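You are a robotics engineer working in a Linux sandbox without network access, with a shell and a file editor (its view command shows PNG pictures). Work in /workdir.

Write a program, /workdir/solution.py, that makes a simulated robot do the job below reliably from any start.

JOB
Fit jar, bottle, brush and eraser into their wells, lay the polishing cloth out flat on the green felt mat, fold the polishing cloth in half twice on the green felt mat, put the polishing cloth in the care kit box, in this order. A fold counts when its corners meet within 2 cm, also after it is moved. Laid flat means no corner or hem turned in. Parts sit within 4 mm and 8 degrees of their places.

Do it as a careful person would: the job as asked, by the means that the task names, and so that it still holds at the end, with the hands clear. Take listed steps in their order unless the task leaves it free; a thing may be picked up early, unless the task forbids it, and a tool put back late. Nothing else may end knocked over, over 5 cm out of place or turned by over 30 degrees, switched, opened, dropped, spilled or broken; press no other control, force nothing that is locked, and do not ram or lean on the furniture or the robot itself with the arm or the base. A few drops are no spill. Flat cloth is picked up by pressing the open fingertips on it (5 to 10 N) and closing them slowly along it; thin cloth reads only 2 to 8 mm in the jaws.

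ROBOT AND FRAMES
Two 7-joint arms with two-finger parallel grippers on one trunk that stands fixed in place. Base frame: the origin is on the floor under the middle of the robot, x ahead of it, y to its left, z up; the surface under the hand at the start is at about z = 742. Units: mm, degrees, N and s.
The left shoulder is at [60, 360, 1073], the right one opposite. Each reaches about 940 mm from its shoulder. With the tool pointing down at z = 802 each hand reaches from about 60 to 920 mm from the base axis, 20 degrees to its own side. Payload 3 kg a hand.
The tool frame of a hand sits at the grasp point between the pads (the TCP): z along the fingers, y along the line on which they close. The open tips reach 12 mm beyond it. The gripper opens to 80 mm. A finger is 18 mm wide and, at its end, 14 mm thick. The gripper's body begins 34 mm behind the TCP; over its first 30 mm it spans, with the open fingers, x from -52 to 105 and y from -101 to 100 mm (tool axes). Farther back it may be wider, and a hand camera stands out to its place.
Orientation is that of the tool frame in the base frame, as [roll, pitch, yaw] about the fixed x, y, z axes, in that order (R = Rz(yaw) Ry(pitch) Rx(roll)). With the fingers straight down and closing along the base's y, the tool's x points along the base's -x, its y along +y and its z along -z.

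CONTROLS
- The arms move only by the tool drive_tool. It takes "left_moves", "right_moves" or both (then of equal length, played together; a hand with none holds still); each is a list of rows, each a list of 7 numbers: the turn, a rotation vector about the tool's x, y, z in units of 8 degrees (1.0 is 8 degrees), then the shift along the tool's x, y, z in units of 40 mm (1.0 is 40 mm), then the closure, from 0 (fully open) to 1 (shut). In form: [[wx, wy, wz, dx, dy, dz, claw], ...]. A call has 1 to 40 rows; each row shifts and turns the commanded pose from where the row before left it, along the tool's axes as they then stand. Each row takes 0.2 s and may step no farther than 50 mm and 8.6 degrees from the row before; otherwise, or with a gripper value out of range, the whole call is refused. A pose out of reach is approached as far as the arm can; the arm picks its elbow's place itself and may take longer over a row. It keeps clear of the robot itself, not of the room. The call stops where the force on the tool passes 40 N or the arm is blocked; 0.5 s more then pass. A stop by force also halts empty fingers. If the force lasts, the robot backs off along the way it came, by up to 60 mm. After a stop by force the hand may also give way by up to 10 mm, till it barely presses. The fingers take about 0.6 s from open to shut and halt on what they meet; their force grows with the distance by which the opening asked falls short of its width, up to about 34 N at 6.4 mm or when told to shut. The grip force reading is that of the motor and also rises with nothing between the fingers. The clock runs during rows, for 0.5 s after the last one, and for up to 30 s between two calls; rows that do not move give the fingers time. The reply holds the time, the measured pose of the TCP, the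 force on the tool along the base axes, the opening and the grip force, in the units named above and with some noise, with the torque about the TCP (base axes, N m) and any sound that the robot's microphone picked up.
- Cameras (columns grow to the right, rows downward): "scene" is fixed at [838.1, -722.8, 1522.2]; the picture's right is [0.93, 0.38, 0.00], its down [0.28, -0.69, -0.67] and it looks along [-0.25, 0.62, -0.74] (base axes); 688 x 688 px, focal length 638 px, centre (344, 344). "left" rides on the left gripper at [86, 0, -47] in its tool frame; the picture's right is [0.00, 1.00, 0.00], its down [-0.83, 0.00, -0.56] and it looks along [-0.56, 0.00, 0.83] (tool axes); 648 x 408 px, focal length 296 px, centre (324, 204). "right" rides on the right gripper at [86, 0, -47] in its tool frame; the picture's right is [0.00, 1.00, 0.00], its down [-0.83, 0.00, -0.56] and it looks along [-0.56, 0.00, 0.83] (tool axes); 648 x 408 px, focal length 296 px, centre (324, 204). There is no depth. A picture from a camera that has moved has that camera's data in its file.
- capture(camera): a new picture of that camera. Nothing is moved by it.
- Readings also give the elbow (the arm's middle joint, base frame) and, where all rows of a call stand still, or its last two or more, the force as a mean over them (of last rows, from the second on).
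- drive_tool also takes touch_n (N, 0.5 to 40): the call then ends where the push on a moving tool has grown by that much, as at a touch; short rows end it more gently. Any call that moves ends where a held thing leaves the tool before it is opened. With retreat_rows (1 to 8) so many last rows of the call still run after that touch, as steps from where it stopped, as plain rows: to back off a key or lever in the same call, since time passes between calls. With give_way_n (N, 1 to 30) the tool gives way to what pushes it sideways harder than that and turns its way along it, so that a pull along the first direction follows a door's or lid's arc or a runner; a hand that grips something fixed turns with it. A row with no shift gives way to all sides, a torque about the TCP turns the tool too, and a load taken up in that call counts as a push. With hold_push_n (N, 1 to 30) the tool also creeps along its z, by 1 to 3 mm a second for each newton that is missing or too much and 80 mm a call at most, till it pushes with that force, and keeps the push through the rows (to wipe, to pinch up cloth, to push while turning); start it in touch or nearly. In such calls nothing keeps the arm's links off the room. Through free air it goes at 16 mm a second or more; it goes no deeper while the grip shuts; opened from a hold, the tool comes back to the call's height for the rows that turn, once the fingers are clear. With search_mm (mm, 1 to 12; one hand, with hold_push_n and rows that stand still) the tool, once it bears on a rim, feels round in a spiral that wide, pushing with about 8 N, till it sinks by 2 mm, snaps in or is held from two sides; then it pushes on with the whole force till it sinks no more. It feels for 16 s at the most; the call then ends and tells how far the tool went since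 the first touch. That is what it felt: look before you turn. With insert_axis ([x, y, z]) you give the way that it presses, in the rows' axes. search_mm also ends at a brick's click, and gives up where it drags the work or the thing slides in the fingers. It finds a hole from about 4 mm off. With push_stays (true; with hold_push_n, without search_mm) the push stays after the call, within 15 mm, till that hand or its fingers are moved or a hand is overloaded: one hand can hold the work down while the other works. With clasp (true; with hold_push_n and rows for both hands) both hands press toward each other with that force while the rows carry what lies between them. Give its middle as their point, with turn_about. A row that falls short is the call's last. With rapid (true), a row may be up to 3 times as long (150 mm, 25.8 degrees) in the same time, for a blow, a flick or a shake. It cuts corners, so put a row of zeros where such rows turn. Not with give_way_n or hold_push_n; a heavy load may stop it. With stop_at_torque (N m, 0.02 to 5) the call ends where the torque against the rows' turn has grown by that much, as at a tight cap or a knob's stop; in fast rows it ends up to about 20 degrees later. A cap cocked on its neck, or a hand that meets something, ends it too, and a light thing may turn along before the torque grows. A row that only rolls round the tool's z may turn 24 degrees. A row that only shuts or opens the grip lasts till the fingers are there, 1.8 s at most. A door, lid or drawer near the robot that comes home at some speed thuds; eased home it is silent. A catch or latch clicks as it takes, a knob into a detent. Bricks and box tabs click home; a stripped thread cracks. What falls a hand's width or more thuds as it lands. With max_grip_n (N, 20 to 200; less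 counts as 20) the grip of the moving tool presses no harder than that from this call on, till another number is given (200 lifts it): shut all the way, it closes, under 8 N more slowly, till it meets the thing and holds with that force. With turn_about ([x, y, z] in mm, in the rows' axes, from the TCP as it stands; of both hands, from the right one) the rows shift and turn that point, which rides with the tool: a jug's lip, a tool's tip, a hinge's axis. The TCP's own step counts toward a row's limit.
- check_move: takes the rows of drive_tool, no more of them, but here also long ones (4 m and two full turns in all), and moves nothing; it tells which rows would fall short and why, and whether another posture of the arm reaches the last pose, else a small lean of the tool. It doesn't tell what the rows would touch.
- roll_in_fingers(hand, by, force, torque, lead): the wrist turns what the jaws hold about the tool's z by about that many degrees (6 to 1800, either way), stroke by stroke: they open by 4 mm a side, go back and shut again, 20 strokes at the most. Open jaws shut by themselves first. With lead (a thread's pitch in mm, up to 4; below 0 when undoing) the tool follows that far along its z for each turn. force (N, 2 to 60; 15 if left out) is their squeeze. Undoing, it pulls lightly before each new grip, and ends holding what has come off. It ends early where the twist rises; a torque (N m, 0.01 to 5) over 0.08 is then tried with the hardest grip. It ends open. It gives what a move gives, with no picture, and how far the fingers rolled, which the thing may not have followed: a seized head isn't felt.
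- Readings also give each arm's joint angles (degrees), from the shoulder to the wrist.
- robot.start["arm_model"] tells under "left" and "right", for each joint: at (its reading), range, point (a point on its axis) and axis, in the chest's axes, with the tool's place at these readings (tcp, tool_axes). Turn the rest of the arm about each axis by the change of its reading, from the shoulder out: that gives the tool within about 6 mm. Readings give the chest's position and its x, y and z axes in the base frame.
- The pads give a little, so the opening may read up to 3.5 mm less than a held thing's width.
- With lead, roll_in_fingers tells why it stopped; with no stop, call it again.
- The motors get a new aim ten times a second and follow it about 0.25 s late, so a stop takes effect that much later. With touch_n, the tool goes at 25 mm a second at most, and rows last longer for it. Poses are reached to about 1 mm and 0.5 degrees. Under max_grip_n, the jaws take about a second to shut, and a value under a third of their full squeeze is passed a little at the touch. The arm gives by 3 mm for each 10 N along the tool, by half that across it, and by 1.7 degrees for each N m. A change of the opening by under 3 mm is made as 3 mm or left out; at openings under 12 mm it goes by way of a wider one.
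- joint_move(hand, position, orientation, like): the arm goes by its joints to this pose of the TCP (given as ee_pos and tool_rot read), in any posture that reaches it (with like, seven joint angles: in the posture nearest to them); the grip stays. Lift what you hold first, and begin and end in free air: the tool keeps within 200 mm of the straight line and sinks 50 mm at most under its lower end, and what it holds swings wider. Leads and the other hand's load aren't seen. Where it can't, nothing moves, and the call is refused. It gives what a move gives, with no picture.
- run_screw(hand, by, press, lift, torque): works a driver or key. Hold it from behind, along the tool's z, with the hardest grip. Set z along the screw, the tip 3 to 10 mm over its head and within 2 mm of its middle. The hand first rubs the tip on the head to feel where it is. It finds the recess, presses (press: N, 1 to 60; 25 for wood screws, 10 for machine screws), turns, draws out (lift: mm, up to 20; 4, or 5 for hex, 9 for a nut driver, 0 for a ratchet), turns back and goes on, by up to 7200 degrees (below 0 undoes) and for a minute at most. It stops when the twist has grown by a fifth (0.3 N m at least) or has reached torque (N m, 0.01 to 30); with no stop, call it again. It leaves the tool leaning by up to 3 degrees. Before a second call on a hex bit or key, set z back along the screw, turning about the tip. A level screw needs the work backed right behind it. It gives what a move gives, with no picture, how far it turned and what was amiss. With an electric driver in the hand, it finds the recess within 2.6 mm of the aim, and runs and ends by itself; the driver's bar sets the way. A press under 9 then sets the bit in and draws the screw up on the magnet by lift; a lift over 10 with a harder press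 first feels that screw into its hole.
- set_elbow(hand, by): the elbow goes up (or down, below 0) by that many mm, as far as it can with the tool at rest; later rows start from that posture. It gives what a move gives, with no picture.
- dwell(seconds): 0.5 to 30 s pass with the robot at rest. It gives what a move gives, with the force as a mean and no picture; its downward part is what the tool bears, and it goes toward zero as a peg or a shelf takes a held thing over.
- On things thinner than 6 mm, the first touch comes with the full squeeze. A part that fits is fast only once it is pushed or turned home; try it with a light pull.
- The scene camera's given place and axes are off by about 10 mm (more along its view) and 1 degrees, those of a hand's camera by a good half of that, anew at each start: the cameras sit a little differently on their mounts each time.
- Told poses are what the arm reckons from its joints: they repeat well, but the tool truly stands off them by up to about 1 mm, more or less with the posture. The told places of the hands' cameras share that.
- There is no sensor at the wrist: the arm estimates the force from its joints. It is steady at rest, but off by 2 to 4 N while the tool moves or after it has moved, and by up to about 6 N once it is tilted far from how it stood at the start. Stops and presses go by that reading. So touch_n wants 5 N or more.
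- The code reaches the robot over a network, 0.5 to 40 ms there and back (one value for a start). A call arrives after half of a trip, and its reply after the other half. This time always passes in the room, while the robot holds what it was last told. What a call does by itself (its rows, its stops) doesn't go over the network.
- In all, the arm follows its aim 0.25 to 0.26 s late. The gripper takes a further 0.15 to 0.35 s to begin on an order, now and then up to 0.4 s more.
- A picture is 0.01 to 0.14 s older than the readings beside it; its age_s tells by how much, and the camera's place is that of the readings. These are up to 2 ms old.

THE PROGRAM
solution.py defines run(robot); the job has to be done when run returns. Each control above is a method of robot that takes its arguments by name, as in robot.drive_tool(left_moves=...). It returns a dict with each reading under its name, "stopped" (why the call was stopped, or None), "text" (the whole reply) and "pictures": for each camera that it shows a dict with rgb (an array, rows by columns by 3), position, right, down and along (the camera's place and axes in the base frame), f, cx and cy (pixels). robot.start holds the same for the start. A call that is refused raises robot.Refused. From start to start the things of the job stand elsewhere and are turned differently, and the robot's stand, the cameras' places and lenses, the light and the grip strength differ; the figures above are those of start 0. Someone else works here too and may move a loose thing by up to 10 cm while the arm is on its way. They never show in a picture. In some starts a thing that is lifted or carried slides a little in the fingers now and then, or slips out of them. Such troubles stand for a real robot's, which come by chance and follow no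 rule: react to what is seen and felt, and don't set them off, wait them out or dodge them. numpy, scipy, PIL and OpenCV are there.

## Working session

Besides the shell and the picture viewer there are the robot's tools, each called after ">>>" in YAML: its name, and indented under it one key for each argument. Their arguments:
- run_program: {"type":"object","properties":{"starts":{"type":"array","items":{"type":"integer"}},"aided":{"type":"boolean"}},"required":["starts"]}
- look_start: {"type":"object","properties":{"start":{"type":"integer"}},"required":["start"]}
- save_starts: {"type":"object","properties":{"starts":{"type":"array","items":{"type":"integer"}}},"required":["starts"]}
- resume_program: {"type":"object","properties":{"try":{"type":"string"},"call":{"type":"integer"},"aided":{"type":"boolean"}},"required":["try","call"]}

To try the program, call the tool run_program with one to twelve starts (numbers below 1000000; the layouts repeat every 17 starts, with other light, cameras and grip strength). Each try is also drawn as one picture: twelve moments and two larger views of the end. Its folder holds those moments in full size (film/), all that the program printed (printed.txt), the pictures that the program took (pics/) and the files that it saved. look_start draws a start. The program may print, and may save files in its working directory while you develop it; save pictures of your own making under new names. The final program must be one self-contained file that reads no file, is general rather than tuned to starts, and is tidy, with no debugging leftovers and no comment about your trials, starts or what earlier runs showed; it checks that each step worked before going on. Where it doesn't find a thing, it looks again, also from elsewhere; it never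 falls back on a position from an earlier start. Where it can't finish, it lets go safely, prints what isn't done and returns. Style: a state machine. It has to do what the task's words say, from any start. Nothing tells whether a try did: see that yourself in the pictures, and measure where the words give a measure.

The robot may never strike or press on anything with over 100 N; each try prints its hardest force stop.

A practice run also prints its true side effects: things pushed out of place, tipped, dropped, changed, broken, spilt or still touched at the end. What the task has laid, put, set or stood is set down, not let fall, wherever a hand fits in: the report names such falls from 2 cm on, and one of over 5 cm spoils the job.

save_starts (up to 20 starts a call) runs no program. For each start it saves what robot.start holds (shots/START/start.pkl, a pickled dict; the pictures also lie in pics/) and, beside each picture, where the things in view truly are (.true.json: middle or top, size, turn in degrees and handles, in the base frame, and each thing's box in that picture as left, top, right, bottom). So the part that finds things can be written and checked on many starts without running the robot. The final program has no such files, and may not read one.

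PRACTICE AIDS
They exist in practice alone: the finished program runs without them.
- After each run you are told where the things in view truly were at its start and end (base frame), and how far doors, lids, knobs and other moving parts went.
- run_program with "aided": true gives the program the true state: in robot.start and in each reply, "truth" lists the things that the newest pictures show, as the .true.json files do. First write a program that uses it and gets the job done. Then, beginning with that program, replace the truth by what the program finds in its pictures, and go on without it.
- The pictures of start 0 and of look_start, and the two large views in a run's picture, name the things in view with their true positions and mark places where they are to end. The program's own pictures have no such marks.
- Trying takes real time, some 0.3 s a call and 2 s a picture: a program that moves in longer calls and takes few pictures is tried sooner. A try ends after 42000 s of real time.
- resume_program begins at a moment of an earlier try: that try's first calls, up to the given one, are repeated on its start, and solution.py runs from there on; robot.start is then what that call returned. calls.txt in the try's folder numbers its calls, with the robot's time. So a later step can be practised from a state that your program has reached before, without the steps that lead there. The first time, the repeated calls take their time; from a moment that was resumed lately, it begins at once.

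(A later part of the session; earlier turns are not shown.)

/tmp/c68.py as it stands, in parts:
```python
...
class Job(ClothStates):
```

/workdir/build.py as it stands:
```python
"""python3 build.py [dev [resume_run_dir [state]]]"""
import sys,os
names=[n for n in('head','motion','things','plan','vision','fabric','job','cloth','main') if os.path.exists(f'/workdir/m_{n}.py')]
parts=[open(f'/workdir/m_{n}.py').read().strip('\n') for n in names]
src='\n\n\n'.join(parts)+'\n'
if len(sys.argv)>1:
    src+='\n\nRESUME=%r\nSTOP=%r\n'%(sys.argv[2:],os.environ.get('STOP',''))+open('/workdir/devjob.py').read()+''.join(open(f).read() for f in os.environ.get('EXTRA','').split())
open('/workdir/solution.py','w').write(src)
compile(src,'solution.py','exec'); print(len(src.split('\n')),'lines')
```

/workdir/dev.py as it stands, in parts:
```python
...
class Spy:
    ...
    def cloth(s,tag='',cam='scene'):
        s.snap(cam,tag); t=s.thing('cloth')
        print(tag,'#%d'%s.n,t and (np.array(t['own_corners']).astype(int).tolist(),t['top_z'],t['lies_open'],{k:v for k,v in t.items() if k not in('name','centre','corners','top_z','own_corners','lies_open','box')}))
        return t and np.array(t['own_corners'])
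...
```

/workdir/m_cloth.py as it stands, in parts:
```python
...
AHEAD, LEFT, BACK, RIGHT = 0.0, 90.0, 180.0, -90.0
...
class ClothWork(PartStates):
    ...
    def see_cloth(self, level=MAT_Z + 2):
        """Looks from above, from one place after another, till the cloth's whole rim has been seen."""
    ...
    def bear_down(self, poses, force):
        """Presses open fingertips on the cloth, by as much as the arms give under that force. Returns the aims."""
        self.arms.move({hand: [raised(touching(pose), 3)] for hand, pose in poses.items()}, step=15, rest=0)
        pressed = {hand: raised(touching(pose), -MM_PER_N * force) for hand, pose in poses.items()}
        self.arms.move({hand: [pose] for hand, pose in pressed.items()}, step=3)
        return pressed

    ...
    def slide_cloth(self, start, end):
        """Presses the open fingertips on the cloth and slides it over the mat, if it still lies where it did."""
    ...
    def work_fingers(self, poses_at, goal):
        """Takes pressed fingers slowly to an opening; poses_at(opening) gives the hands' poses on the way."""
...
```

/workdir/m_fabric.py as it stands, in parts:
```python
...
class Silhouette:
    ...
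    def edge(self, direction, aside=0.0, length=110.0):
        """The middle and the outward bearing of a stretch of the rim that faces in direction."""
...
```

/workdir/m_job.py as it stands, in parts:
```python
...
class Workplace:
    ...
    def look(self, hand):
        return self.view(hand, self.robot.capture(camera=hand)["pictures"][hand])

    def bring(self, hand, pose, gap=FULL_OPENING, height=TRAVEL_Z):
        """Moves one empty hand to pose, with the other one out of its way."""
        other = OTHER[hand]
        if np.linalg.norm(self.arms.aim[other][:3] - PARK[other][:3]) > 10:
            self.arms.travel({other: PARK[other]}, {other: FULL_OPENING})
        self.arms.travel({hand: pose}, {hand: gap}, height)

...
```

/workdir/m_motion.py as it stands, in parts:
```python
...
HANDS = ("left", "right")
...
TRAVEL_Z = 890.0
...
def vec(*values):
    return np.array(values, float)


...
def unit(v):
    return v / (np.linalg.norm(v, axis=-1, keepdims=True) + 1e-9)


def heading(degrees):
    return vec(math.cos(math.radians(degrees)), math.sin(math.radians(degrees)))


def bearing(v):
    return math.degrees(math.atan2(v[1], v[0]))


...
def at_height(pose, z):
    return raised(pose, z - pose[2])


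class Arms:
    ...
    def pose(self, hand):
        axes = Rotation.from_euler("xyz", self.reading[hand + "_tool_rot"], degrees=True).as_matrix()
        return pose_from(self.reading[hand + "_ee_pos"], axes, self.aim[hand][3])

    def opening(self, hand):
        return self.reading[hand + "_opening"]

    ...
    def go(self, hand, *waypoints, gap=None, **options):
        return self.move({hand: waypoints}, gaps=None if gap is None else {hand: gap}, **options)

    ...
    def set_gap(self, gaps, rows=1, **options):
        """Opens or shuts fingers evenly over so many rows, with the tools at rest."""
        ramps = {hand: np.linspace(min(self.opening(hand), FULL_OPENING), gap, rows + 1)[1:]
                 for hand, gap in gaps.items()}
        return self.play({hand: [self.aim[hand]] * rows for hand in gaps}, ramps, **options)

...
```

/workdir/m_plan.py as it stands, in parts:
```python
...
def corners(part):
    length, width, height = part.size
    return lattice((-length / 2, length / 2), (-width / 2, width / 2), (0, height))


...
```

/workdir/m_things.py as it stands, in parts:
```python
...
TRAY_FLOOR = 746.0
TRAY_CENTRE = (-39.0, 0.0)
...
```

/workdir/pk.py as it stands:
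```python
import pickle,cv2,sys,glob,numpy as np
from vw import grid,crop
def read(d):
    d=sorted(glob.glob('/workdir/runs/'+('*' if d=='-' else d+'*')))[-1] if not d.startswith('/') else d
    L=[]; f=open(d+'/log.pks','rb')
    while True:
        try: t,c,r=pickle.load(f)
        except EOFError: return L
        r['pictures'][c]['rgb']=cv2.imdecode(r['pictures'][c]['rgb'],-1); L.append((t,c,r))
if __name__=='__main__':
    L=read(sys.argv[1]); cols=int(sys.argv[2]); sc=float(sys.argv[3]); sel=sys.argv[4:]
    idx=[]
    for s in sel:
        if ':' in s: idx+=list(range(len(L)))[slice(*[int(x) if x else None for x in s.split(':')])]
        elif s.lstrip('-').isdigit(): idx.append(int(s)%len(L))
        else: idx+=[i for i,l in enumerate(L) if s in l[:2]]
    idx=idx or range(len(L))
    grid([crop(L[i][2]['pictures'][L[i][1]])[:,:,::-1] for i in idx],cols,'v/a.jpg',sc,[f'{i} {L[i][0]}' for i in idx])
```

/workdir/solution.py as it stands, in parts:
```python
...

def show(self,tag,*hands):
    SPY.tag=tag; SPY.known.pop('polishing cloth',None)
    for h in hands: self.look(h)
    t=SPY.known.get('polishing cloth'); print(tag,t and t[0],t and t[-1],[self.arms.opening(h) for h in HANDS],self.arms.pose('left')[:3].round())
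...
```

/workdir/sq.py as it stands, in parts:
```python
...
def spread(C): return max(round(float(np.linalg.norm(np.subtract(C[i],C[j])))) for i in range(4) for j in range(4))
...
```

```bash
cd /workdir && cat m_job.py
```

```text
# ---------------------------------------------------------------------------
# The job
# ---------------------------------------------------------------------------

OTHER = {"left": "right", "right": "left"}
SURE = 0.55
PART_GRIP_N = 30


class GiveUp(Exception):
    """The job can't go on."""


@dataclass
class Hold:
    """A part in a hand: grip is the tool's frame in the part's, goal is where the part is going."""
    hand: str
    part: Part
    grip: Frame
    goal: Frame
    into_well: bool
    may_lean: bool = False
    release: np.ndarray = None
    first_look: Frame = None
    misses: int = 0


class Workplace:
    """The robot with what it knows about the table."""

    def __init__(self, robot):
        self.robot = robot
        self.arms = Arms(robot)
        self.cameras = {hand: Camera() for hand in HANDS}
        self.mat = self.box = None
        self.places = {}
        self.hints = {}
        self.seated = []

    def view(self, hand, picture):
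        return View(self.cameras[hand], picture, Frame.of_tool(self.arms.pose(hand)), self.arms.opening(hand))

    def look(self, hand):
        return self.view(hand, self.robot.capture(camera=hand)["pictures"][hand])

    def bring(self, hand, pose, gap=FULL_OPENING, height=TRAVEL_Z):
        """Moves one empty hand to pose, with the other one out of its way."""
        other = OTHER[hand]
        if np.linalg.norm(self.arms.aim[other][:3] - PARK[other][:3]) > 10:
            self.arms.travel({other: PARK[other]}, {other: FULL_OPENING})
        self.arms.travel({hand: pose}, {hand: gap}, height)

    def look_at(self, target, height=1000, turn=0, pitches=STEEP):
        """A picture of target by the hand nearer to it, turned so far from pointing straight at it."""
        hand = "right" if target[1] < 40 else "left"
        yaw = bearing(target[:2] - SHOULDERS[hand][:2]) / 2 + (turn if hand == "right" else -turn)
        self.bring(hand, look_pose(hand, target[:2], height, yaw, pitches))
        return self.look(hand)

    def obstacles(self, but=None):
        return box_obstacles(self.box) + [Obstacle.of_part(part, place) for part, place in self.places.items()
                                          if part != but]

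    def floor(self, points):
        """The points moved down or up onto whatever level lies under them."""
        local = self.box.inverse()(points)
        inside = np.all(np.abs(local[:, :2]) < np.array(BOX_SIZE) / 2, axis=1)
        level = np.where(local[:, 0] > TRAY_CENTRE[0] + TRAY_SIZE[0] / 2, INSERT_TOP, TRAY_FLOOR)
        return np.c_[points[:, :2], np.where(inside, level, MAT_Z)]

    def spots(self, part, points):
        """Those of the points, brought onto the floor, where no other part stands."""
        spots = self.floor(points)
        for other, place in self.places.items():
            if other != part:
                spots = spots[Obstacle.of_part(other, place).beside(spots) > 4]
        return spots

    def spot_part(self, part, views, points):
        """Looks for a part standing over one of the points and notes its place. Returns whether it was found."""
        score, place = find_part(part, views, self.spots(part, points))
        if score < 0.35:
            return False
        model = fit_part(part, views, place, (5, 5, 0), 8 * UP)
        if score > SURE or model.support > 0.7:
            self.places[part] = model.place
        return part in self.places

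    def doubt(self, part):
        """Forgets a part's place, but for where to look first."""
        self.hints[part] = self.places.pop(part)(part.middle)

    def unscreened(self, view):
        return view.behind(*[place(corners(part)) for part, place in self.places.items()])

    def check_box(self, view):
        """Fits the box anew, after a search if it is not where it was."""
        view = self.unscreened(view)
        for start in (lambda: self.box, lambda: find_box([view], self.mat)[1]):
            model = Model(start() or self.box, box_outline(self.seated), (5, 5, 0, 0, 0, 1), darker_inside=True)
            fit([model], [view], (5, 2, 1))
            if model.support > 0.8:
                self.box = model.place
                self.places.update({part: part.seat(self.box) for part in self.seated})
                return

    def check_seat(self, part, views):
        """Notes the part as seated if the pictures show it down in its well. Returns whether they do."""
        seat = part.seat(self.box)
        model = Model(seat, part_outline(part, INSERT_TOP - WELL_FLOOR), (1, 1, 6, 0, 0, 0))
        views = [self.unscreened(view) for view in views]
        fit([model], views, (5, 2, 1))
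        coloured = part_probes(part).agreement(views, seat.origin[None], seat.axes)[0] > 0.1
        if coloured and model.support > 0.65 and np.abs(model.place.origin - seat.origin).max() < 3:
            self.hints.pop(part, None)
            self.places[part] = seat
            self.seated.append(part)
        return part in self.seated


class PartStates(Workplace):
    """The states that bring the parts into their wells. Each returns the next state."""

    hold = None

    @property
    def part(self):
        return next((part for part in PARTS if part not in self.seated), None)

    def survey(self):
        """Finds mat, box and parts, and learns from them how the hand cameras sit."""
        views = {hand: [] for hand in HANDS}

        def look_from(**targets):
            self.arms.travel({hand: look_pose(hand, *target) for hand, target in targets.items()},
                             dict.fromkeys(HANDS, FULL_OPENING))
            for hand in HANDS:
                views[hand].append(self.look(hand))

        look_from(left=((590, 200), 1030, 0), right=((590, -220), 1030, 0))
        look_from(left=((760, 200), 1030, 0), right=((760, -220), 1030, 0))
        for hand in HANDS:
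            self.cameras[hand].balance(views[hand])
        score, self.mat = find_mat(views["left"] + views["right"])
        if score < SURE:
            return self.survey
        mat = Model(self.mat, mat_outline, (60, 60, 0, 0, 0, 5), darker_inside=True)
        fit([mat], views["left"] + views["right"], (30, 15, 8))
        score, self.box = find_box(views["right"], mat.place)
        if score < SURE:
            return self.survey
        wells, far_end = self.box((90, 0, 0))[:2], mat.place((-40, 290, 0))[:2]
        look_from(left=(far_end, 960, -90), right=(wells, 900, 0))
        look_from(left=(far_end, 930, -20), right=(wells, 890, 80))
        look_from(left=(far_end, 960, 50), right=(wells, 900, 155))
        everything = views["left"] + views["right"]
        fit([mat], everything, (30, 20, 12, 6), self.cameras.values())
        box = Model(find_box(views["right"], mat.place)[1], box_outline(()), (15, 15, 0, 0, 0, 5), darker_inside=True)
        fit([mat, box], everything, (6, 4, 2, 1, 1), self.cameras.values())
        if min(mat.support, box.support) < 0.75:
            return self.survey
        self.mat, self.box = mat.place, box.place
        for part in PARTS:
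            self.spot_part(part, views["left"][:3] + views["right"][:2], self.mat(part_area()))
        return self.choose_part

    def choose_part(self):
        if self.part is None:
            return self.study_cloth
        if self.hints:
            return self.inspect_part
        return self.take_part if len(self.places) == len(PARTS) else self.search_part

    def search_part(self):
        """Looks from one place after another for a part whose place is not known."""
        part = next(part for part in PARTS if part not in self.places)
        area, best = self.mat(part_area()), (0.4, None)
        for offset, turn in (((-60, -80), 0), ((-60, 160), 0), ((-40, -300), 0), ((80, -80), 70), ((80, 160), 70),
                             ((-200, 0), 0), ((40, -300), 90), ((-60, 330), 0)):
            view = self.look_at(self.mat((*offset, 0)), 1020, turn)
            if self.spot_part(part, [view], area):
                return self.choose_part
            best = max(best, find_any_way(part, [view], self.spots(part, area[::3])), key=lambda found: found[0])
            if best[0] > 0.8:
                break
        if best[1] is None:
            raise GiveUp(f"the {part.name} was not found")
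        self.hints[part] = best[1](part.middle)
        return self.inspect_part

    def inspect_part(self):
        """Looks from three sides at the place where a part should be, and finds how it stands or lies."""
        part, hint = self.hints.popitem()
        views = [self.look_at(hint, 910, turn, SLANTING) for turn in (-50, 20, 100)]
        if np.linalg.norm(hint - self.box.origin) < 220:
            self.check_box(views[1].behind(hint + lattice(*[(-30, 30)] * 3)))
        if part is not self.part or not self.check_seat(part, views):
            merit, place = find_any_way(part, [self.unscreened(view) for view in views], self.spots(part, around(hint, 130, 6)))
            if merit > SURE:
                self.places[part] = place
        return self.choose_part

    def free_places(self, part, near):
        """Places on the mat or in the tray where a part can be stood, the roomiest and nearest first."""
        spots = self.mat(lattice(np.arange(-130, 0, 25), np.arange(-130, 150, 25), (0,)))
        spots = spots[spots[:, 1] < 40]
        room = np.min([obstacle.beside(spots) for obstacle in self.obstacles(but=part)], axis=0)
        spots = np.vstack([spots, self.box((*TRAY_CENTRE, TRAY_FLOOR - MAT_Z))])
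        order = np.argsort(-np.minimum([*room, 95], 110) + np.linalg.norm(spots - near, axis=1) / 20)
        return [Frame.upright(*spots[k], self.mat.yaw + yaw) for k in order[:3] for yaw in (90 * (part is ERASER), 45, 135)]

    def plan_transfer(self, part):
        """The hand, grasp and goal for a part: its well if the right hand can do that, else a free place."""
        place, obstacles, seat = self.places[part], self.obstacles(but=part), part.seat(self.box)
        fallen = place.tilt > UPRIGHT
        options = [("right", seat)] * (not fallen) + list(product(HANDS[::-1], self.free_places(part, place.origin)))
        for hand, goal in options:
            transfer = best_transfer(hand, part, place, goal, obstacles)
            if transfer:
                grasp, side, grip = transfer
                return Hold(hand, part, grip, goal, goal is seat, fallen), grasp, side
        raise GiveUp(f"no hand can take the {part.name}")

    def take_part(self):
        part, arms = self.part, self.arms
        hold, grasp, side = self.plan_transfer(part)
        hand = hold.hand
        self.bring(hand, at_height(grasp, TRAVEL_Z), open_gap(part, hold.grip))
        views = [self.look(hand)]
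        if not self.still_there(part, views[0]):
            return self.choose_part
        arms.go(hand, at_height(grasp, max(grasp[2] + 35, Obstacle.of_part(part, side).top + 20)), step=30)
        views.append(self.look(hand))
        model = fit_part(part, views, side, *((vec(2, 2, 2), 1) if hold.may_lean else ((5, 5, 0), 5 * UP)))
        self.doubt(part)
        if model.support < 0.55:
            return self.choose_part
        grasp = (model.place @ hold.grip).as_pose(grasp[3])
        arms.go(hand, raised(grasp, 25), step=25, rest=0)
        if arms.go(hand, grasp, step=5, touch_n=10):
            return self.choose_part
        arms.home_in(hand, grasp, tolerance=0.8, tries=3)
        arms.set_gap({hand: 0}, max_grip_n=PART_GRIP_N)
        miss = model.place.inverse()(arms.pose(hand)[:3]) - hold.grip.origin
        closing = hold.grip.axes[:, 1]
        hold.grip = Frame(hold.grip.origin + miss - closing * (miss @ closing), hold.grip.axes)
        self.hold = hold
        if not self.holding():
            return self.let_go
        if part.round:
            hold.first_look = self.in_hand(self.look(hand), hold.grip.inverse(), [(0, 0)], 2)
        return self.carry_part

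    def still_there(self, part, view):
        """Checks the loose parts in a close picture; False if the part to take or a neighbour has been moved."""
        for other, place in list(self.places.items()):
            if other in self.seated or (other != part and not view.lookup(view.clear, view.project(place(corners(other)))).all()):
                continue
            model = Model(place, part_outline(other), (3, 3, 0, 0, 0, 0))
            fit([model], [view], (4, 2))
            if model.support < 0.6 and part_probes(other).agreement([view], place.origin[None], place.axes)[0] < 0.3:
                self.doubt(other)
        return not self.hints

    def holding(self):
        return -6 < self.arms.opening(self.hold.hand) - self.hold.part.span(self.hold.grip) < 4

    def in_hand(self, view, start, slides, slack):
        """The held part's frame in the tool's: the best fit from start on, with each of some slides (ahead, up)."""
        closing = self.hold.grip.axes[:, 1]
        freedom = (*(0.4 + slack * (1 - np.abs(closing))), *(slack * np.abs(closing)))
        models = [Model(view.tool @ start.nudged(vec(*(ahead * np.cross(closing, UP) + up * UP), 0, 0, 0)),
                        part_outline(self.hold.part), freedom) for ahead, up in slides]
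        for model in models:
            fit([model], [view], (4, 2, 1))
        best = max(enumerate(models), key=lambda pair: pair[1].support - 0.01 * pair[0])[1]
        return view.tool.inverse() @ best.place

    def slid_grip(self, view):
        """The grip as it is now, judged by how the part has shifted in the picture since it was taken."""
        hold = self.hold
        now = self.in_hand(view, hold.first_look, [(0, 0), (0, -6), (7, -4), (-7, -4), (0, -12)], 5)
        return hold.grip @ hold.first_look @ now.inverse()

    def carry_part(self):
        hold, arms = self.hold, self.arms
        start, obstacles = arms.aim[hold.hand], self.obstacles()
        _, hold.release = best_release(hold.hand, hold.part, hold.grip, hold.goal, obstacles, start[3], hold.may_lean)
        hover = raised(hold.release, 15 + (INSERT_TOP - WELL_FLOOR) * hold.into_well)
        cargo = hold.grip.inverse()(np.vstack([band.vertices[::5] for band in LOOKS[hold.part]]))
        arms.go(hold.hand, *low_route(hold.hand, start, hover, cargo, obstacles), hover, step=35)
        if not self.holding():
            return self.let_go
        return self.insert_part if hold.into_well else self.stand_part

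    def insert_part(self):
        """Lowers the part into its well; where it meets the rim, it comes again a little to one side."""
        hold, arms = self.hold, self.arms
        hand, view = hold.hand, self.look(hold.hand)
        self.check_box(view.behind((view.tool @ hold.grip.inverse())(corners(hold.part))))
        seat = hold.part.seat(self.box)
        if np.linalg.norm(seat.origin - hold.goal.origin) > 5:
            hold.goal = seat
            return self.carry_part
        seat = seat @ hold.goal.inverse() @ Frame.of_tool(hold.release) @ hold.grip.inverse()
        grip = self.slid_grip(view) if hold.part.round else hold.grip
        slide = (hold.grip @ grip.inverse())(hold.part.middle) - hold.part.middle
        sunk_grip = Frame(hold.grip.origin - slide[2] * UP, hold.grip.axes)
        if hold.misses >= 6 or np.linalg.norm(slide) > 11:
            hold.grip, hold.goal, hold.into_well = sunk_grip, self.free_places(hold.part, seat.origin)[0], False
            return self.carry_part
        if (np.linalg.norm(slide[:2]) < 2) != (hold.misses == 1):
            grip = sunk_grip
        offset = heading(135 * hold.misses) * min(0.4 * hold.misses + 0.5, 2.2) * (hold.misses > hold.part.round)
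        release = (seat @ grip).as_pose(hold.release[3]) + vec(*offset, 0, 0, 0, 0)
        depth = INSERT_TOP - WELL_FLOOR
        arms.go(hand, raised(release, depth + 5), step=8)
        arms.home_in(hand, raised(release, depth + 5), grip.inverse().origin)
        entry = arms.aim[hand]
        if not arms.go(hand, raised(entry, -10), step=2.5, rest=0, touch_n=6):
            arms.go(hand, raised(entry, -depth - 9), step=3, rest=0, touch_n=7)
        if not self.holding() or arms.pose(hand)[2] < release[2] + depth / 2:
            return self.let_go
        hold.misses += 1
        arms.go(hand, raised(release, depth + 8), step=8)
        return self.insert_part if self.holding() else self.let_go

    def stand_part(self):
        hold = self.hold
        self.arms.go(hold.hand, raised(hold.release, -6), step=3, rest=0, touch_n=6)
        return self.let_go

    def let_go(self):
        """Opens the fingers, lifts them clear, and sees whether the part sits in its well."""
        hold, arms, self.hold = self.hold, self.arms, None
        hand, part = hold.hand, hold.part
        pose = arms.aim[hand]
        self.hints[part] = (Frame.of_tool(pose) @ hold.grip.inverse())(part.middle)
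        if arms.opening(hand) > 15:
            arms.set_gap({hand: min(FULL_OPENING, arms.opening(hand) + (8 if hold.into_well else 20))})
        arms.go(hand, at_height(pose, max(pose[2], TRAVEL_Z)), step=25)
        if hold.into_well:
            view = self.look(hand)
            self.check_box(view.behind(part.seat(self.box)(corners(part))))
            self.check_seat(part, [view])
        return self.choose_part


def part_area():
    return lattice(np.arange(-300, 240, 5), np.arange(-450, 450, 5), (0,))
```

```bash
cd /workdir && cat m_plan.py; cat sq.py lp.py mp.py mz.py
```

```text
# ---------------------------------------------------------------------------
# Room for the hand
# ---------------------------------------------------------------------------


def lattice(xs, ys, zs):
    return np.stack(np.meshgrid(xs, ys, zs), -1).reshape(-1, 3).astype(float)


HAND_BODY = np.vstack([lattice((-22, 0, 22), np.linspace(-101, 101, 17), (-34, -55, -80)),
                       lattice((-52, -37), np.linspace(-20, 20, 4), (-34, -70)),
                       lattice(np.linspace(40, 105, 6), np.linspace(-22, 22, 5), (-34,)),
                       lattice((-50, 0, 50), (-50, 0, 50), (-110, -160, -210))])


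def finger_points(gap):
    half = np.vstack([lattice((-9, 0, 9), (gap / 2, gap / 2 + 14), (TIP_LENGTH, 0)),
                      lattice((-11, 11), (gap / 2 + 20,), (-14,)), lattice((-13, 13), (gap / 2 + 32,), (-30,))])
    return np.vstack([half, half * (1, -1, 1)])


@dataclass
class Obstacle:
    """An upright prism with a rounded rectangle for its footprint."""
    place: Frame
    half: tuple
    radius: float
    top: float

    @staticmethod
    def of_part(part, place):
        if part.round and place.tilt < UPRIGHT:
            return Obstacle(place, (0, 0), part.size[0] / 2, place.origin[2] + part.size[2])
        halves = place.axes * part.size / 2
        longest = halves[:, np.argmax(np.linalg.norm(halves[:2], axis=0))]
        middle = Frame.upright(*place(part.middle), bearing(longest))
        extent = np.abs(middle.axes.T @ halves).sum(axis=1)
        return Obstacle(middle, extent[:2], 0, middle.origin[2] + extent[2])

    def beside(self, points):
        local = np.abs(self.place.inverse()(points)[..., :2]) - self.half
        return np.linalg.norm(np.maximum(local, 0), axis=-1) - self.radius

    def distance(self, points):
        return np.maximum(self.beside(points), points[..., 2] - self.top)


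def box_obstacles(box):
    length, width = BOX_SIZE
    walls = [((side * length / 2, 0), (0, width / 2)) for side in (-1, 1)]
    walls += [((0, side * width / 2), (length / 2, 0)) for side in (-1, 1)]
    return [Obstacle(box @ Frame.upright(*middle, 0, 0), half, 3, BOX_TOP) for middle, half in walls] + [
        Obstacle(box @ Frame.upright(101, 0, 0, 0), (40, width / 2), 0, INSERT_TOP),
        Obstacle(box, (length / 2, width / 2), 0, TRAY_FLOOR)]


def clearance(points, obstacles):
    return min(obstacle.distance(points).min() for obstacle in obstacles)


def hand_clearance(pose, gap, obstacles):
    points = Frame.of_tool(pose)(np.vstack([HAND_BODY, finger_points(gap)]))
    return min(clearance(points, obstacles), points[:, 2].min() - MAT_Z)


def open_gap(part, grip):
    return min(FULL_OPENING, part.span(grip) + 22)


def corners(part):
    length, width, height = part.size
    return lattice((-length / 2, length / 2), (-width / 2, width / 2), (0, height))


def standing_grips(part, place):
    """Ways to hold a standing part: each the part's place and the tool's frame on it."""
    for turn, shift, pitch in product(range(0, 360, 15 if part.round else 180), part.grip_shifts, part.pitches):
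        grip = Frame.of_tool(vec(shift, 0, part.grip_height, part.grip_turn, pitch, 0))
        yield place @ Frame.upright(0, 0, 0, turn), grip


def fallen_grips(part, place):
    """Slanting holds across a level width of a fallen part, from which the wrist can stand it up."""
    for spin, turn in product((0, 180), (0,) if part.round else (0, 90)):
        side = place @ Frame.upright(0, 0, 0, spin)
        if abs((side.axes @ turned(turn))[2, 1]) > 0.5:
            continue
        for shift, drop, pitch in product((-8, 0, 8), (2, 10, 22), range(-65, 66, 10)):
            grip = Frame.of_tool(vec(*heading(turn) * shift, part.size[2] - drop, turn, pitch, 0))
            if (side @ grip).axes[2, 2] < -0.6 and grip.inverse()(corners(part))[:, 2].min() > -31:
                yield side, grip


def reachable_pose(hand, tool):
    """The tool frame as a pose whose yaw lies in the middle of the hand's range."""
    return tool.as_pose(bearing(tool.origin - SHOULDERS[hand]) + sum(YAW_RANGE[hand]) / 2)


def ease(hand, pose, gap, obstacles, room):
    """How comfortable a pose is; below zero where it can't be taken."""
    return min(reach_margin(hand, pose) / 30, (hand_clearance(pose, gap, obstacles) - room) / (2 * room), 1.0)


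def best_release(hand, part, grip, goal, obstacles, from_yaw, may_lean=False):
    """The easiest pose that stands a part, held by grip, on goal; it may lean where it rights itself."""
    lean = 0.5 * math.degrees(math.atan2(min(part.size[:2]), part.size[2]))
    choices = []
    for turn, tilt in product(range(0, 360, 15 if part.round else 180), (0, lean, -lean) if may_lean else (0,)):
        place = (goal @ Frame.upright(0, 0, 0, turn)).nudged(vec(0, 0, 0, *tilt * grip.axes[:, 1]))
        place.origin[2] += goal.origin[2] - place(corners(part))[:, 2].min()
        pose = reachable_pose(hand, place @ grip)
        comfort = ease(hand, pose, part.span(grip) + 6, obstacles, 1.5)
        choices.append((comfort - abs(pose[3] - from_yaw) / 2000 - abs(tilt) / 100, pose))
    return max(choices, key=lambda choice: choice[0])


def best_transfer(hand, part, place, goal, obstacles):
    """The grasp pose and the grip that make both taking and setting down easiest, or None."""
    fallen = place.tilt > UPRIGHT
    choices = []
    for side, grip in (fallen_grips if fallen else standing_grips)(part, place):
        grasp = reachable_pose(hand, side @ grip)
        taking = ease(hand, grasp, open_gap(part, grip), obstacles, 1.5 if fallen else 4.0)
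        if taking > 0:
            outward = bearing(grasp[:2] - SHOULDERS[hand][:2])
            shallow = np.linalg.norm(grip.origin - part.middle) / 40 * fallen
            awkward = abs(grasp[4]) / 200 + max(0.0, -grasp[4]) / 60 + abs(grasp[3] - outward) / 2000
            choices.append((taking - shallow - awkward, grasp, side, grip))
    best = None
    for taking, grasp, side, grip in sorted(choices, key=lambda choice: -choice[0])[:40]:
        setting, _ = best_release(hand, part, grip, goal, obstacles, grasp[3], fallen)
        if setting > -0.1 and (best is None or taking + setting > best[0]):
            best = (taking + setting, grasp, side, grip)
    return best and best[1:]


STEEP = (-20, -10, 0, 10, 20)
SLANTING = (15, 5, -5, -20)


def look_pose(hand, target, height, yaw, pitches=STEEP):
    """A pose at that height from which the hand's camera sees target above the fingers."""
    for pitch in pitches:
        axes = tool_axes(vec(0, 0, 0, yaw, pitch, 0))
        lens, ray = axes @ (86, 0, -47), axes @ (-0.44, 0, 0.9)
        position = vec(*target, MAT_Z) - ray * (MAT_Z - height - lens[2]) / ray[2] - lens
        pose = vec(*position, yaw, pitch, 0)
        if reach_margin(hand, pose) > 8:
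            break
    return pose


def low_route(hand, start, end, cargo, obstacles, headroom=15.0):
    """Poses from over start to over end that keep a load (points in the tool frame) as low as things allow."""
    body = np.vstack([HAND_BODY, finger_points(50), cargo])
    middle = (start + end) / 2
    best = None
    for detour in [(0, 0), *product((-180, -120, -60), (-120, 0, 120))]:
        via = middle + vec(*detour, 0, 0, 0, 0)
        legs = [np.linspace(a, b, 2 + int(np.linalg.norm((b - a) * (1, 1, 0, 4, 4, 4)) / 22))[:-1]
                for a, b in ((start, via), (via, end))]
        poses = np.vstack([*legs, end])
        margins = [reach_margin(hand, pose) for pose in poses]
        if best and min(margins) < min(0, margins[0], margins[-1]) - 3:
            continue
        points = np.array([Frame.of_tool(pose)(body) for pose in poses])
        lifts = MAT_Z - points[..., 2].min(axis=1)
        for obstacle in obstacles:
            lifts = np.maximum(lifts, np.where(obstacle.beside(points) < 20, obstacle.top - points[..., 2], -np.inf).max(axis=1))
        apart = np.abs(np.subtract.outer(*[np.arange(len(poses))] * 2))
        poses[:, 2] = (poses[:, 2] + lifts + headroom - 22 * np.maximum(apart - 1, 0)).max(axis=1)
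        cost = np.sum(poses[:, 2] - start[2] + 10)
        if best is None or cost < best[0]:
            best = cost, poses
    return best[1]
# compact: last resting corner offsets per state
import sys,glob,re,numpy as np
def spread(C): return max(round(float(np.linalg.norm(np.subtract(C[i],C[j])))) for i in range(4) for j in range(4))
for d in sorted(glob.glob('/workdir/runs/'+sys.argv[1]+'*')):
    v=[l for l in open(d+'/printed.txt').read().split('\n') if 'VARIANT' in l or 'Stopped' in l]
    print(d.split('/')[-1],*[x[x.find('Stopped'):] if 'Stopped' in x else x for x in v]); st=''; cur=None; grip=''
    for l in open(d+'/trace.txt'):
        if l.startswith('=='): st=l.split()[1]
        m=re.match(r'\s+truth polishing cloth (\[\[.*\]\])(.*)',l)
        if m: cur=np.array(eval(m[1])),m[2]
        if "'max_grip_n': 20}" in l: grip=re.findall(r' o([\d.]+) g',l)
        if '> cloth share' in l and cur and spread(cur[0])<120:
            C=cur[0]; print('   %-11s MAX %2d'%(st,spread(C)),' '.join('%d,%d'%tuple(p) for p in (C-C.mean(0)).round()[:,:2]),'z',cur[1].split()[-1][:3],*grip); grip=''
import sys,glob,re
for d in sorted(glob.glob('/workdir/runs/'+sys.argv[1]+'*')):
    print(d.split('/')[-1],' '.join('%s%s:%s'%(m[0],m[1][0],m[2]) for m in re.findall(r'pic (\d+) (\w+) (\w*)',open(d+'/trace.txt').read()) if re.search(sys.argv[2],m[2])))
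# python3 mp.py cols scale run:idx,idx run:idx ...
import sys
from pk import read
from vw import grid,crop
ims=[];lab=[]
for a in sys.argv[3:]:
    r,ix=a.split(':'); L=read(r)
    for i in map(int,ix.split(',')): ims.append(crop(L[i][2]['pictures'][L[i][1]])[:,:,::-1]); lab.append(f'{r} {i} {L[i][0]}')
grid(ims,int(sys.argv[1]),'v/a.jpg',float(sys.argv[2]),lab)
# python3 mz.py cols scale x0 y0 x1 y1 run:idx,idx ...
import sys
from pk import read
from vw import grid
x0,y0,x1,y1=map(int,sys.argv[3:7]); ims=[];lab=[]
for a in sys.argv[7:]:
    r,ix=a.split(':'); L=read(r)
    for i in map(int,ix.split(',')): ims.append(L[i][2]['pictures'][L[i][1]]['rgb'][y0:y1,x0:x1,::-1]); lab.append(f'{r} {i}{L[i][1][0]}')
grid(ims,int(sys.argv[1]),'v/a.jpg',float(sys.argv[2]),lab)
```

```bash
cd /workdir && ls runs | tail -8; cat runs/076*/printed.txt | head -50; echo; cat runs/075*/printed.txt | head -40
```

```text
074_start91
074_start92
074_start93
074_start94
074_start95
074_start96
075_start86
076_start86
exp strip D 38 F 10 (22, 28) [[521, 97, 743], [824, 91, 744], [819, 93, 745], [514, 103, 744]]
gathered [[534, 97, 746], [814, 90, 744], [810, 91, 745], [532, 99, 748]] 762.0 [13.3, 13.3] [546.  80. 758.]
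shut [[538, 99, 747], [809, 93, 744], [807, 94, 745], [537, 100, 749]] 763.0 [6.7, 10.0] [546.  79. 760.]
up [[556, 111, 775], [809, 93, 744], [807, 94, 745], [556, 102, 781]] 797.0 [5.2, 3.7] [557.  79. 790.]
strip D 28 F 10 (22, 28) [[492, 105, 742], [791, 81, 744], [789, 82, 745], [491, 99, 744]]
gathered [[502, 102, 743], [791, 81, 744], [787, 86, 745], [510, 93, 755]] 771.0 [14.4, 14.4] [514.  80. 758.]
shut [[519, 103, 743], [791, 81, 744], [787, 87, 745], [516, 74, 772]] 775.0 [2.6, 4.4] [517.  80. 759.]
up [[530, 102, 774], [791, 81, 744], [787, 87, 745], [527, 73, 803]] 807.0 [2.6, 4.1] [527.  79. 790.]
strip D 48 F 10 (22, 28) [[481, 102, 741], [785, 83, 744], [776, 94, 745], [469, 95, 741]]
gathered [[523, 94, 748], [781, 82, 744], [772, 96, 744], [499, 89, 748]] 771.0 [16.3, 15.2] [511.  71. 759.]
shut [[526, 99, 744], [782, 82, 744], [772, 96, 744], [514, 89, 746]] 777.0 [6.3, 8.1] [516.  72. 759.]
up [[529, 99, 775], [782, 82, 744], [773, 96, 744], [527, 86, 777]] 808.0 [3.3, 3.3] [527.  71. 789.]
strip D 38 F 20 (22, 28) [[447, 102, 741], [753, 92, 745], [735, 115, 743], [439, 97, 741]]
gathered [[451, 101, 749], [739, 94, 745], [721, 117, 743], [452, 95, 747]] 768.0 [18.9, 16.6] [469.  75. 756.]
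shut [[475, 103, 752], [740, 94, 745], [723, 117, 743], [473, 98, 747]] 777.0 [4.4, 3.0] [474.  75. 762.]
up [[485, 103, 782], [740, 94, 745], [723, 117, 743], [484, 98, 777]] 809.0 [4.1, 3.0] [485.  76. 792.]
end ([[419, 100, 741], [721, 100, 745], [703, 122, 743], [408, 95, 741]], None, 0.53, 761.0)

exp strip ([[521, 97, 743], [824, 91, 744], [819, 93, 745], [514, 103, 744]], None, 0.51, 762.0)
pressed ([[521, 97, 743], [824, 91, 744], [819, 93, 745], [514, 103, 744]], None, 0.51, 762.0) [51.8, 51.4]
half ([[523, 94, 743], [823, 92, 745], [818, 94, 747], [517, 100, 744]], None, 0.51, 762.0) [35.1, 33.3]
gathered ([[524, 93, 743], [794, 81, 750], [791, 85, 761], [517, 99, 744]], None, 0.48, 762.0) [12.6, 13.7]
shut ([[520, 94, 743], [788, 81, 750], [785, 86, 760], [513, 99, 744]], None, 0.48, 763.0) [10.0, 4.8]
up ([[520, 94, 743], [702, 89, 821], [700, 95, 832], [513, 99, 744]], None, 0.36, 833.0) [2.2, 1.9]
down ([[520, 94, 743], [559, 95, 765], [554, 100, 775], [513, 100, 744]], None, 0.27, 781.0) [2.2, 1.9]
open ([[520, 94, 743], [553, 93, 762], [545, 100, 765], [513, 100, 744]], None, 0.28, 787.0) [24.4, 24.1]
end ([[520, 94, 743], [547, 88, 749], [539, 100, 747], [513, 100, 744]], None, 0.27, 771.0)
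```

View /workdir/start0/pics/000_scene.png

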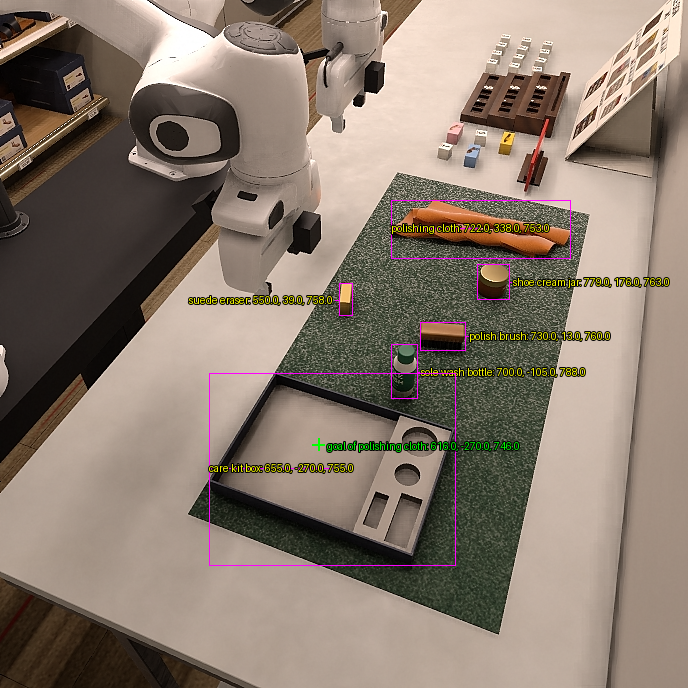

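```bash
cd /workdir && grep -n "^==" runs/074_start86/trace.txt | tail -12; grep -n "cloth share" runs/074_start86/trace.txt | tail -6; sed -n '175,210p' runs/074_start86/calls.txt | cut -c1-120; grep -A14 "== turn_strip" runs/074_start86/trace.txt | cut -c1-220
```

```text
317:== smooth_cloth  (after call 146)
331:== study_cloth  (after call 156)
345:== centre_cloth  (after call 162)
357:== study_cloth  (after call 170)
366:== fold_once  (after call 173)
411:== turn_strip  (after call 197)
423:== fold_twice  (after call 205)
485:== turn_packet  (after call 237)
496:== tapped (after call 0)
504:== turn_packet (after call 0)
516:== stow_cloth  (after call 255)
552:== check_all  (after call 274)
409:   > cloth share 0.523 yaw 1.0 [597.  30.] [[512, 181], [522, -130], [672, -121], [664, 189]] [311, 150, 310, 152, 342, 349] TRUE ([303, 5, 305, 9, 298, 310], (0.51, 762.0))
430:   > cloth share 0.531 yaw -2.5 [670.  26.] [[515, 104], [514, -48], [829, -60], [825, 92]] [152, 315, 152, 310, 354, 341] TRUE ([303, 5, 305, 9, 298, 310], (0.51, 762.0))
483:   > cloth share 0.279 yaw -11.3 [581.   9.] [[517, 106], [494, -45], [650, -85], [669, 64]] [153, 161, 150, 158, 233, 206] TRUE ([12, 18, 9, 4, 8, 12], (0.28, 776.0))
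503:   > cloth share 0.275 yaw -13.4 [578.  11.] [[517, 107], [494, -45], [646, -83], [666, 67]] [154, 157, 151, 154, 230, 205] TRUE ([14, 20, 12, 5, 9, 11], (0.27, 777.0))
523:   > cloth share 0.284 yaw 0.0 [618. -41.] [[543, 36], [536, -120], [696, -110], [697, 43]] [156, 160, 153, 154, 211, 229] TRUE ([13, 23, 14, 4, 12, 11], (0.26, 773.0))
559:   > cloth share 0.286 yaw 2.3 [ 610. -272.] [[539, -196], [531, -354], [686, -344], [691, -188]] [158, 155, 156, 152, 209, 231] TRUE ([12, 38, 31, 3, 29, 11], (0.29, 775.0))
175 233.4 s drive_tool
176 233.4 s capture
177 233.4 s capture
178 235.0 s drive_tool
179 235.9 s drive_tool
180 237.2 s drive_tool
181 240.8 s drive_tool
182 241.9 s drive_tool
183 244.1 s drive_tool
184 244.1 s capture
185 244.1 s capture
186 246.6 s drive_tool
187 246.6 s capture
188 246.7 s capture
189 250.6 s drive_tool
190 251.7 s drive_tool
191 253.0 s drive_tool
192 254.3 s drive_tool
193 255.0 s drive_tool
194 258.1 s drive_tool
195 258.8 s drive_tool
196 261.5 s drive_tool
197 261.5 s capture
198 262.3 s drive_tool
199 263.8 s drive_tool
200 263.8 s capture
201 264.8 s drive_tool
202 265.9 s drive_tool
203 267.2 s drive_tool
204 271.3 s drive_tool
205 272.2 s drive_tool
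206 273.5 s drive_tool
207 276.2 s drive_tool
208 276.2 s capture
209 277.0 s drive_tool
210 280.1 s drive_tool
== turn_strip  (after call 197)
#198 t=262.3 real 2 n=1   | r [583.8, 36.2, 1031.0] [-180.0, -20.0, -161.0] F[1.1, -1.4, -1.6] o79.5 g0
#199 t=263.8 real 4 n=5   | r [597.0, 30.4, 890.1] [179.8, 0.2, -178.8] F[0.3, 0.4, -0.5] o79.5 g0
#200 pic 50 right turn_strip
     truth care kit box [616, -271, 746]
     truth care kit box [655, -271, 755]
#201 t=264.8 real 3 n=2   | r [597.2, 30.4, 801.8] [179.8, 0.2, -178.8] F[0.6, -0.1, 0.8] o79.5 g0
#202 t=265.9 real 5 n=3   | r [597.5, 31.4, 758.9] [179.8, 0.2, -178.8] F[1.4, -0.9, 0.3] o79.5 g0
#203 t=267.2 real 13 n=4   | r [597.5, 31.4, 757.0] [179.9, 0.4, -178.8] F[1.3, -2.2, 7.2] o79.5 g0
#204 t=271.3 real 45 n=18   | r [668.4, 28.2, 757.1] [-179.9, 0.2, -90.1] F[-2.6, 0.7, 7.1] o79.5 g0
#205 t=272.2 real 6 n=2   | r [668.4, 26.9, 802.9] [-179.8, 0.1, -90.0] F[0.0, 0.5, -0.9] o79.5 g0
   cpu 0.2
== fold_twice  (after call 205)
#206 t=273.5 real 3 n=4   | r [668.3, 26.7, 890.3] [-179.9, 0.1, -90.1] F[0.6, -0.3, -0.9] o79.5 g0
#207 t=276.2 real 7 n=11   | r [591.0, 19.9, 1029.7] [179.9, -10.1, -162.4] F[0.7, 0.1, -1.5] o79.5 g0
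```

```bash
cd /workdir && for d in runs/074_*; do echo $d $(grep "== turn_strip" $d/trace.txt) $(grep -B3 "== turn_strip" $d/trace.txt | grep -o "truth polishing cloth .*") $(grep -m1 -o "truth care kit box.*" $d/trace.txt); done
```

```text
runs/074_start85 == turn_strip (after call 198) truth care kit box [616, -270, 746]
runs/074_start86 == turn_strip (after call 197) truth care kit box [616, -270, 746]
runs/074_start87 == turn_strip (after call 183) truth care kit box [616, -370, 746]
runs/074_start88 == turn_strip (after call 170) truth care kit box [616, -270, 746]
runs/074_start89 == turn_strip (after call 191) truth care kit box [616, -370, 746]
runs/074_start90 == turn_strip (after call 280) truth care kit box [616, -270, 746]
runs/074_start91 == turn_strip (after call 186) truth care kit box [616, -370, 746]
runs/074_start92 == turn_strip (after call 193) truth care kit box [616, -370, 746]
runs/074_start93 == turn_strip (after call 188) truth care kit box [666, -270, 746]
runs/074_start94 == turn_strip (after call 174) truth care kit box [616, -420, 746]
runs/074_start95 == turn_strip (after call 205) truth care kit box [616, -320, 746]
runs/074_start96 == turn_strip (after call 197) truth care kit box [616, -270, 746]
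```

```bash
cd /workdir && cat > x4.py <<'EOF'

def show(self,tag,*hands):
    SPY.tag=tag; SPY.known.pop('polishing cloth',None)
    for h in hands: self.look(h) if h in HANDS else self.robot.capture(camera=h)
    t=SPY.known.get('polishing cloth'); h=hands[0]
    print(' ',tag,t and t[0],t and t[-1],'o',self.arms.opening(h),self.arms.pose(h)[:3].round())
def take_edge(self,hand,point,facing,D,F,lean,pitch,hard=200):
    arms=self.arms; side=np.sign(facing)
    def at(way,z,lean,aside=0): return vec(*(point+heading(facing)*way+heading(facing-90*side)*aside),z,facing-90*side,pitch,-side*lean)
    G=D+12
    first=at(G/2-D,TRAVEL_Z,lean)
    self.bring(hand,first,G)
    arms.go(hand,at_height(first,790),rest=0)
    pressed=self.bear_down({hand:first},F)
    self.work_fingers(lambda gap:pressed,16)
    show(self,'gathered',hand)
    arms.go(hand,at_height(first,758.5),step=4)
    for _ in range(3):
        if not arms.set_gap({hand:0},max_grip_n=hard): break
    show(self,'shut',hand)
    return at
def rest_cloth(self,tag,*a):
    c=self.see_cloth(*a); t=SPY.known.get('polishing cloth'); print(tag,t[0],t[-1],'MAX',max(spread(t[0])),'share %.3f'%c.share); return c
EOF
cat > x3.py <<'EOF'
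def exp(self):
    arms=self.arms; c=self.cloth
    self.slide_cloth(vec(*c.centre+(0,60),c.yaw),vec(c.centre[0],self.box_side+240+60,0))
    c=rest_cloth(self,'strip')
    nl,nr,fr,fl=c.corners(c.yaw); L=np.linalg.norm(nl-nr); D=38
    at=take_edge(self,'left',nl+45*unit(fl-nl),bearing(nl-nr),D,8,3,10)
    end=-L+23+36; mid=(end-13)/2
    arms.go('left',at(-20,790,0),at(mid+55,835,0),at(mid,845,-10),step=15)
    show(self,'top','left','scene')
    arms.go('left',at(mid-55,835,-20),at(end+12,795,-25),step=15)
    show(self,'over','left','scene')
    arms.go('left',at(end,770,-25),step=10)
    show(self,'down','left')
    arms.set_gap({'left':30})
    show(self,'open','left')
    arms.go('left',at(end-30,800,-25),at(end-35,840,-15),step=12)
    self.cloth.centre=self.cloth.centre-(0,60)
    c=rest_cloth(self,'packet')
    nl,nr,fr,fl=c.corners(c.yaw)
    point,facing=c.edge(RIGHT+c.yaw,-10)
    at=take_edge(self,'right',point,facing,D,8,5,0)
    def tray(way,z,lean): return vec(*self.box((TRAY_CENTRE[0]-10,-way,0))[:2],z,self.box.yaw,0,lean)
    arms.go('right',at(-13,800,5),at(-40,860,5),at(-40,905,5),step=15)
    show(self,'hang','right','scene')
    arms.go('right',tray(-60,905,5),step=20,rest=2)
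    arms.go('right',tray(-55,865,10),tray(-10,835,20),step=12)
    show(self,'landing','right','scene')
    arms.go('right',tray(30,800,20),tray(42,765,8),step=12)
    show(self,'laid','right')
    arms.set_gap({'right':45})
    arms.go('right',tray(42,830,8),step=15)
    self.cloth.centre=self.box((*TRAY_CENTRE,0))[:2]
    rest_cloth(self,'box',TRAY_FLOOR+3)
Job.exp=exp
EOF
sed -i "s/def show(self,tag,\*hands):/def show(self,tag,*hands):/" x4.py
EXTRA="x4.py x3.py" python3 build.py dev 074_start86 exp
```

```text
1791 lines
```

>>> resume_program:
  try: "074_start86"
  call: 197
  aided: true

```text
start 86: the program ran to its end; ended at 342 s after 66 calls; force stops 0; side effects: none; picture: runs/077_start86/film.png
truly, at the start (base frame, mm): shoe cream jar middle [771.0, 137.0, 763.0], turned 8.0 degrees; sole wash bottle middle [644.0, 92.0, 788.0], turned 176.0 degrees; polish brush middle [727.0, -63.0, 760.0], turned -42.0 degrees; suede eraser middle [636.0, -26.0, 758.0], turned 113.0 degrees; polishing cloth middle [732.0, 289.0, 753.0], its own corners [[635.0, 385.0, 744.0], [553.0, 282.0, 743.0], [834.0, 224.0, 743.0], [907.0, 314.0, 749.0]], 39% lying open; green felt mat top [710.0, 35.0, 742.0], turned 90.0 degrees; care kit box top [616.0, -270.0, 746.0], turned -90.0 degrees; care kit box middle [655.0, -270.0, 755.0], turned -90.0 degrees
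truly, at the end (base frame, mm): shoe cream jar middle [758.0, -206.0, 771.0], turned -4.0 degrees; sole wash bottle middle [758.0, -263.0, 796.0], turned 175.0 degrees; polish brush middle [773.0, -330.0, 768.0], turned -90.0 degrees; suede eraser middle [735.0, -330.0, 766.0], turned 90.0 degrees; polishing cloth middle [606.0, -191.0, 755.0], its own corners [[679.0, -236.0, 752.0], [664.0, -70.0, 743.0], [669.0, -96.0, 743.0], [604.0, -272.0, 757.0]], 41% lying open; green felt mat top [710.0, 35.0, 742.0], turned 90.0 degrees; care kit box top [616.0, -271.0, 746.0], turned -90.0 degrees; number one cube middle [580.0, 590.0, 754.0], turned -96.0 degrees; harbour style block middle [642.0, 595.0, 754.0], turned -87.0 degrees; dune style block middle [580.0, 680.0, 754.0], turned -90.0 degrees; care kit box middle [655.0, -271.0, 755.0], turned -90.0 degrees; number zero cube middle [642.0, 680.0, 754.0], turned -82.0 degrees
exp strip [[659, 219, 743], [667, -84, 744], [669, -79, 745], [665, 227, 743]] 762.0 MAX 311 share 0.520
  gathered [[646, 237, 743], [664, -71, 744], [666, -66, 745], [640, 241, 751]] 763.0 o 15.5 [560. 206. 757.]
  shut [[647, 244, 743], [663, -62, 745], [668, -50, 745], [626, 252, 743]] 774.0 o 2.6 [559. 208. 759.]
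  top [[597, 172, 766], [663, -62, 745], [669, -50, 745], [563, 133, 814]] 854.0 o 2.6 [561.  88. 845.]
  over [[634, 60, 765], [663, -62, 745], [669, -50, 745], [607, 36, 773]] 800.0 o 2.6 [564. -20. 795.]
  down [[643, 35, 757], [665, -61, 745], [670, -49, 745], [605, 14, 775]] 776.0 o 2.6 [564. -32. 770.]
  open [[650, 30, 753], [665, -61, 745], [670, -49, 745], [601, 11, 767]] 777.0 o 29.6 [564. -32. 770.]
packet [[651, 27, 752], [665, -61, 745], [670, -49, 745], [591, 1, 766]] 770.0 MAX 99 share 0.260
  gathered [[649, 6, 756], [665, -67, 745], [671, -55, 745], [592, -16, 748]] 772.0 o 16.3 [584. -50. 758.]
  shut [[650, 2, 758], [663, -69, 744], [669, -59, 745], [591, -22, 748]] 777.0 o 7.4 [582. -50. 759.]
  hang [[630, 7, 804], [664, -69, 744], [669, -59, 745], [580, 1, 864]] 909.0 o 4.4 [582. -23. 904.]
  landing [[656, -183, 771], [664, -71, 743], [670, -78, 744], [603, -225, 802]] 840.0 o 4.4 [ 607. -261.  835.]
  laid [[677, -239, 761], [664, -70, 743], [669, -96, 743], [603, -274, 753]] 776.0 o 4.4 [ 606. -314.  765.]
box [[679, -236, 752], [664, -70, 743], [669, -96, 743], [604, -272, 757]] 774.0 MAX 211 share 0.428
```

```bash
cd /workdir && python3 lp.py 077 . && python3 mp.py 3 0.8 077:1,2,3,4,6,8,9,10,12
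```

```text
077_start86 0l:exp 1l:exp 2l:gathered 3l:shut 4l:top 5s:top 6l:over 7s:over 8l:down 9l:open 10r:open 11r:gathered 12r:shut 13r:hang 14s:hang 15r:landing 16s:landing 17r:laid 18r:laid
```

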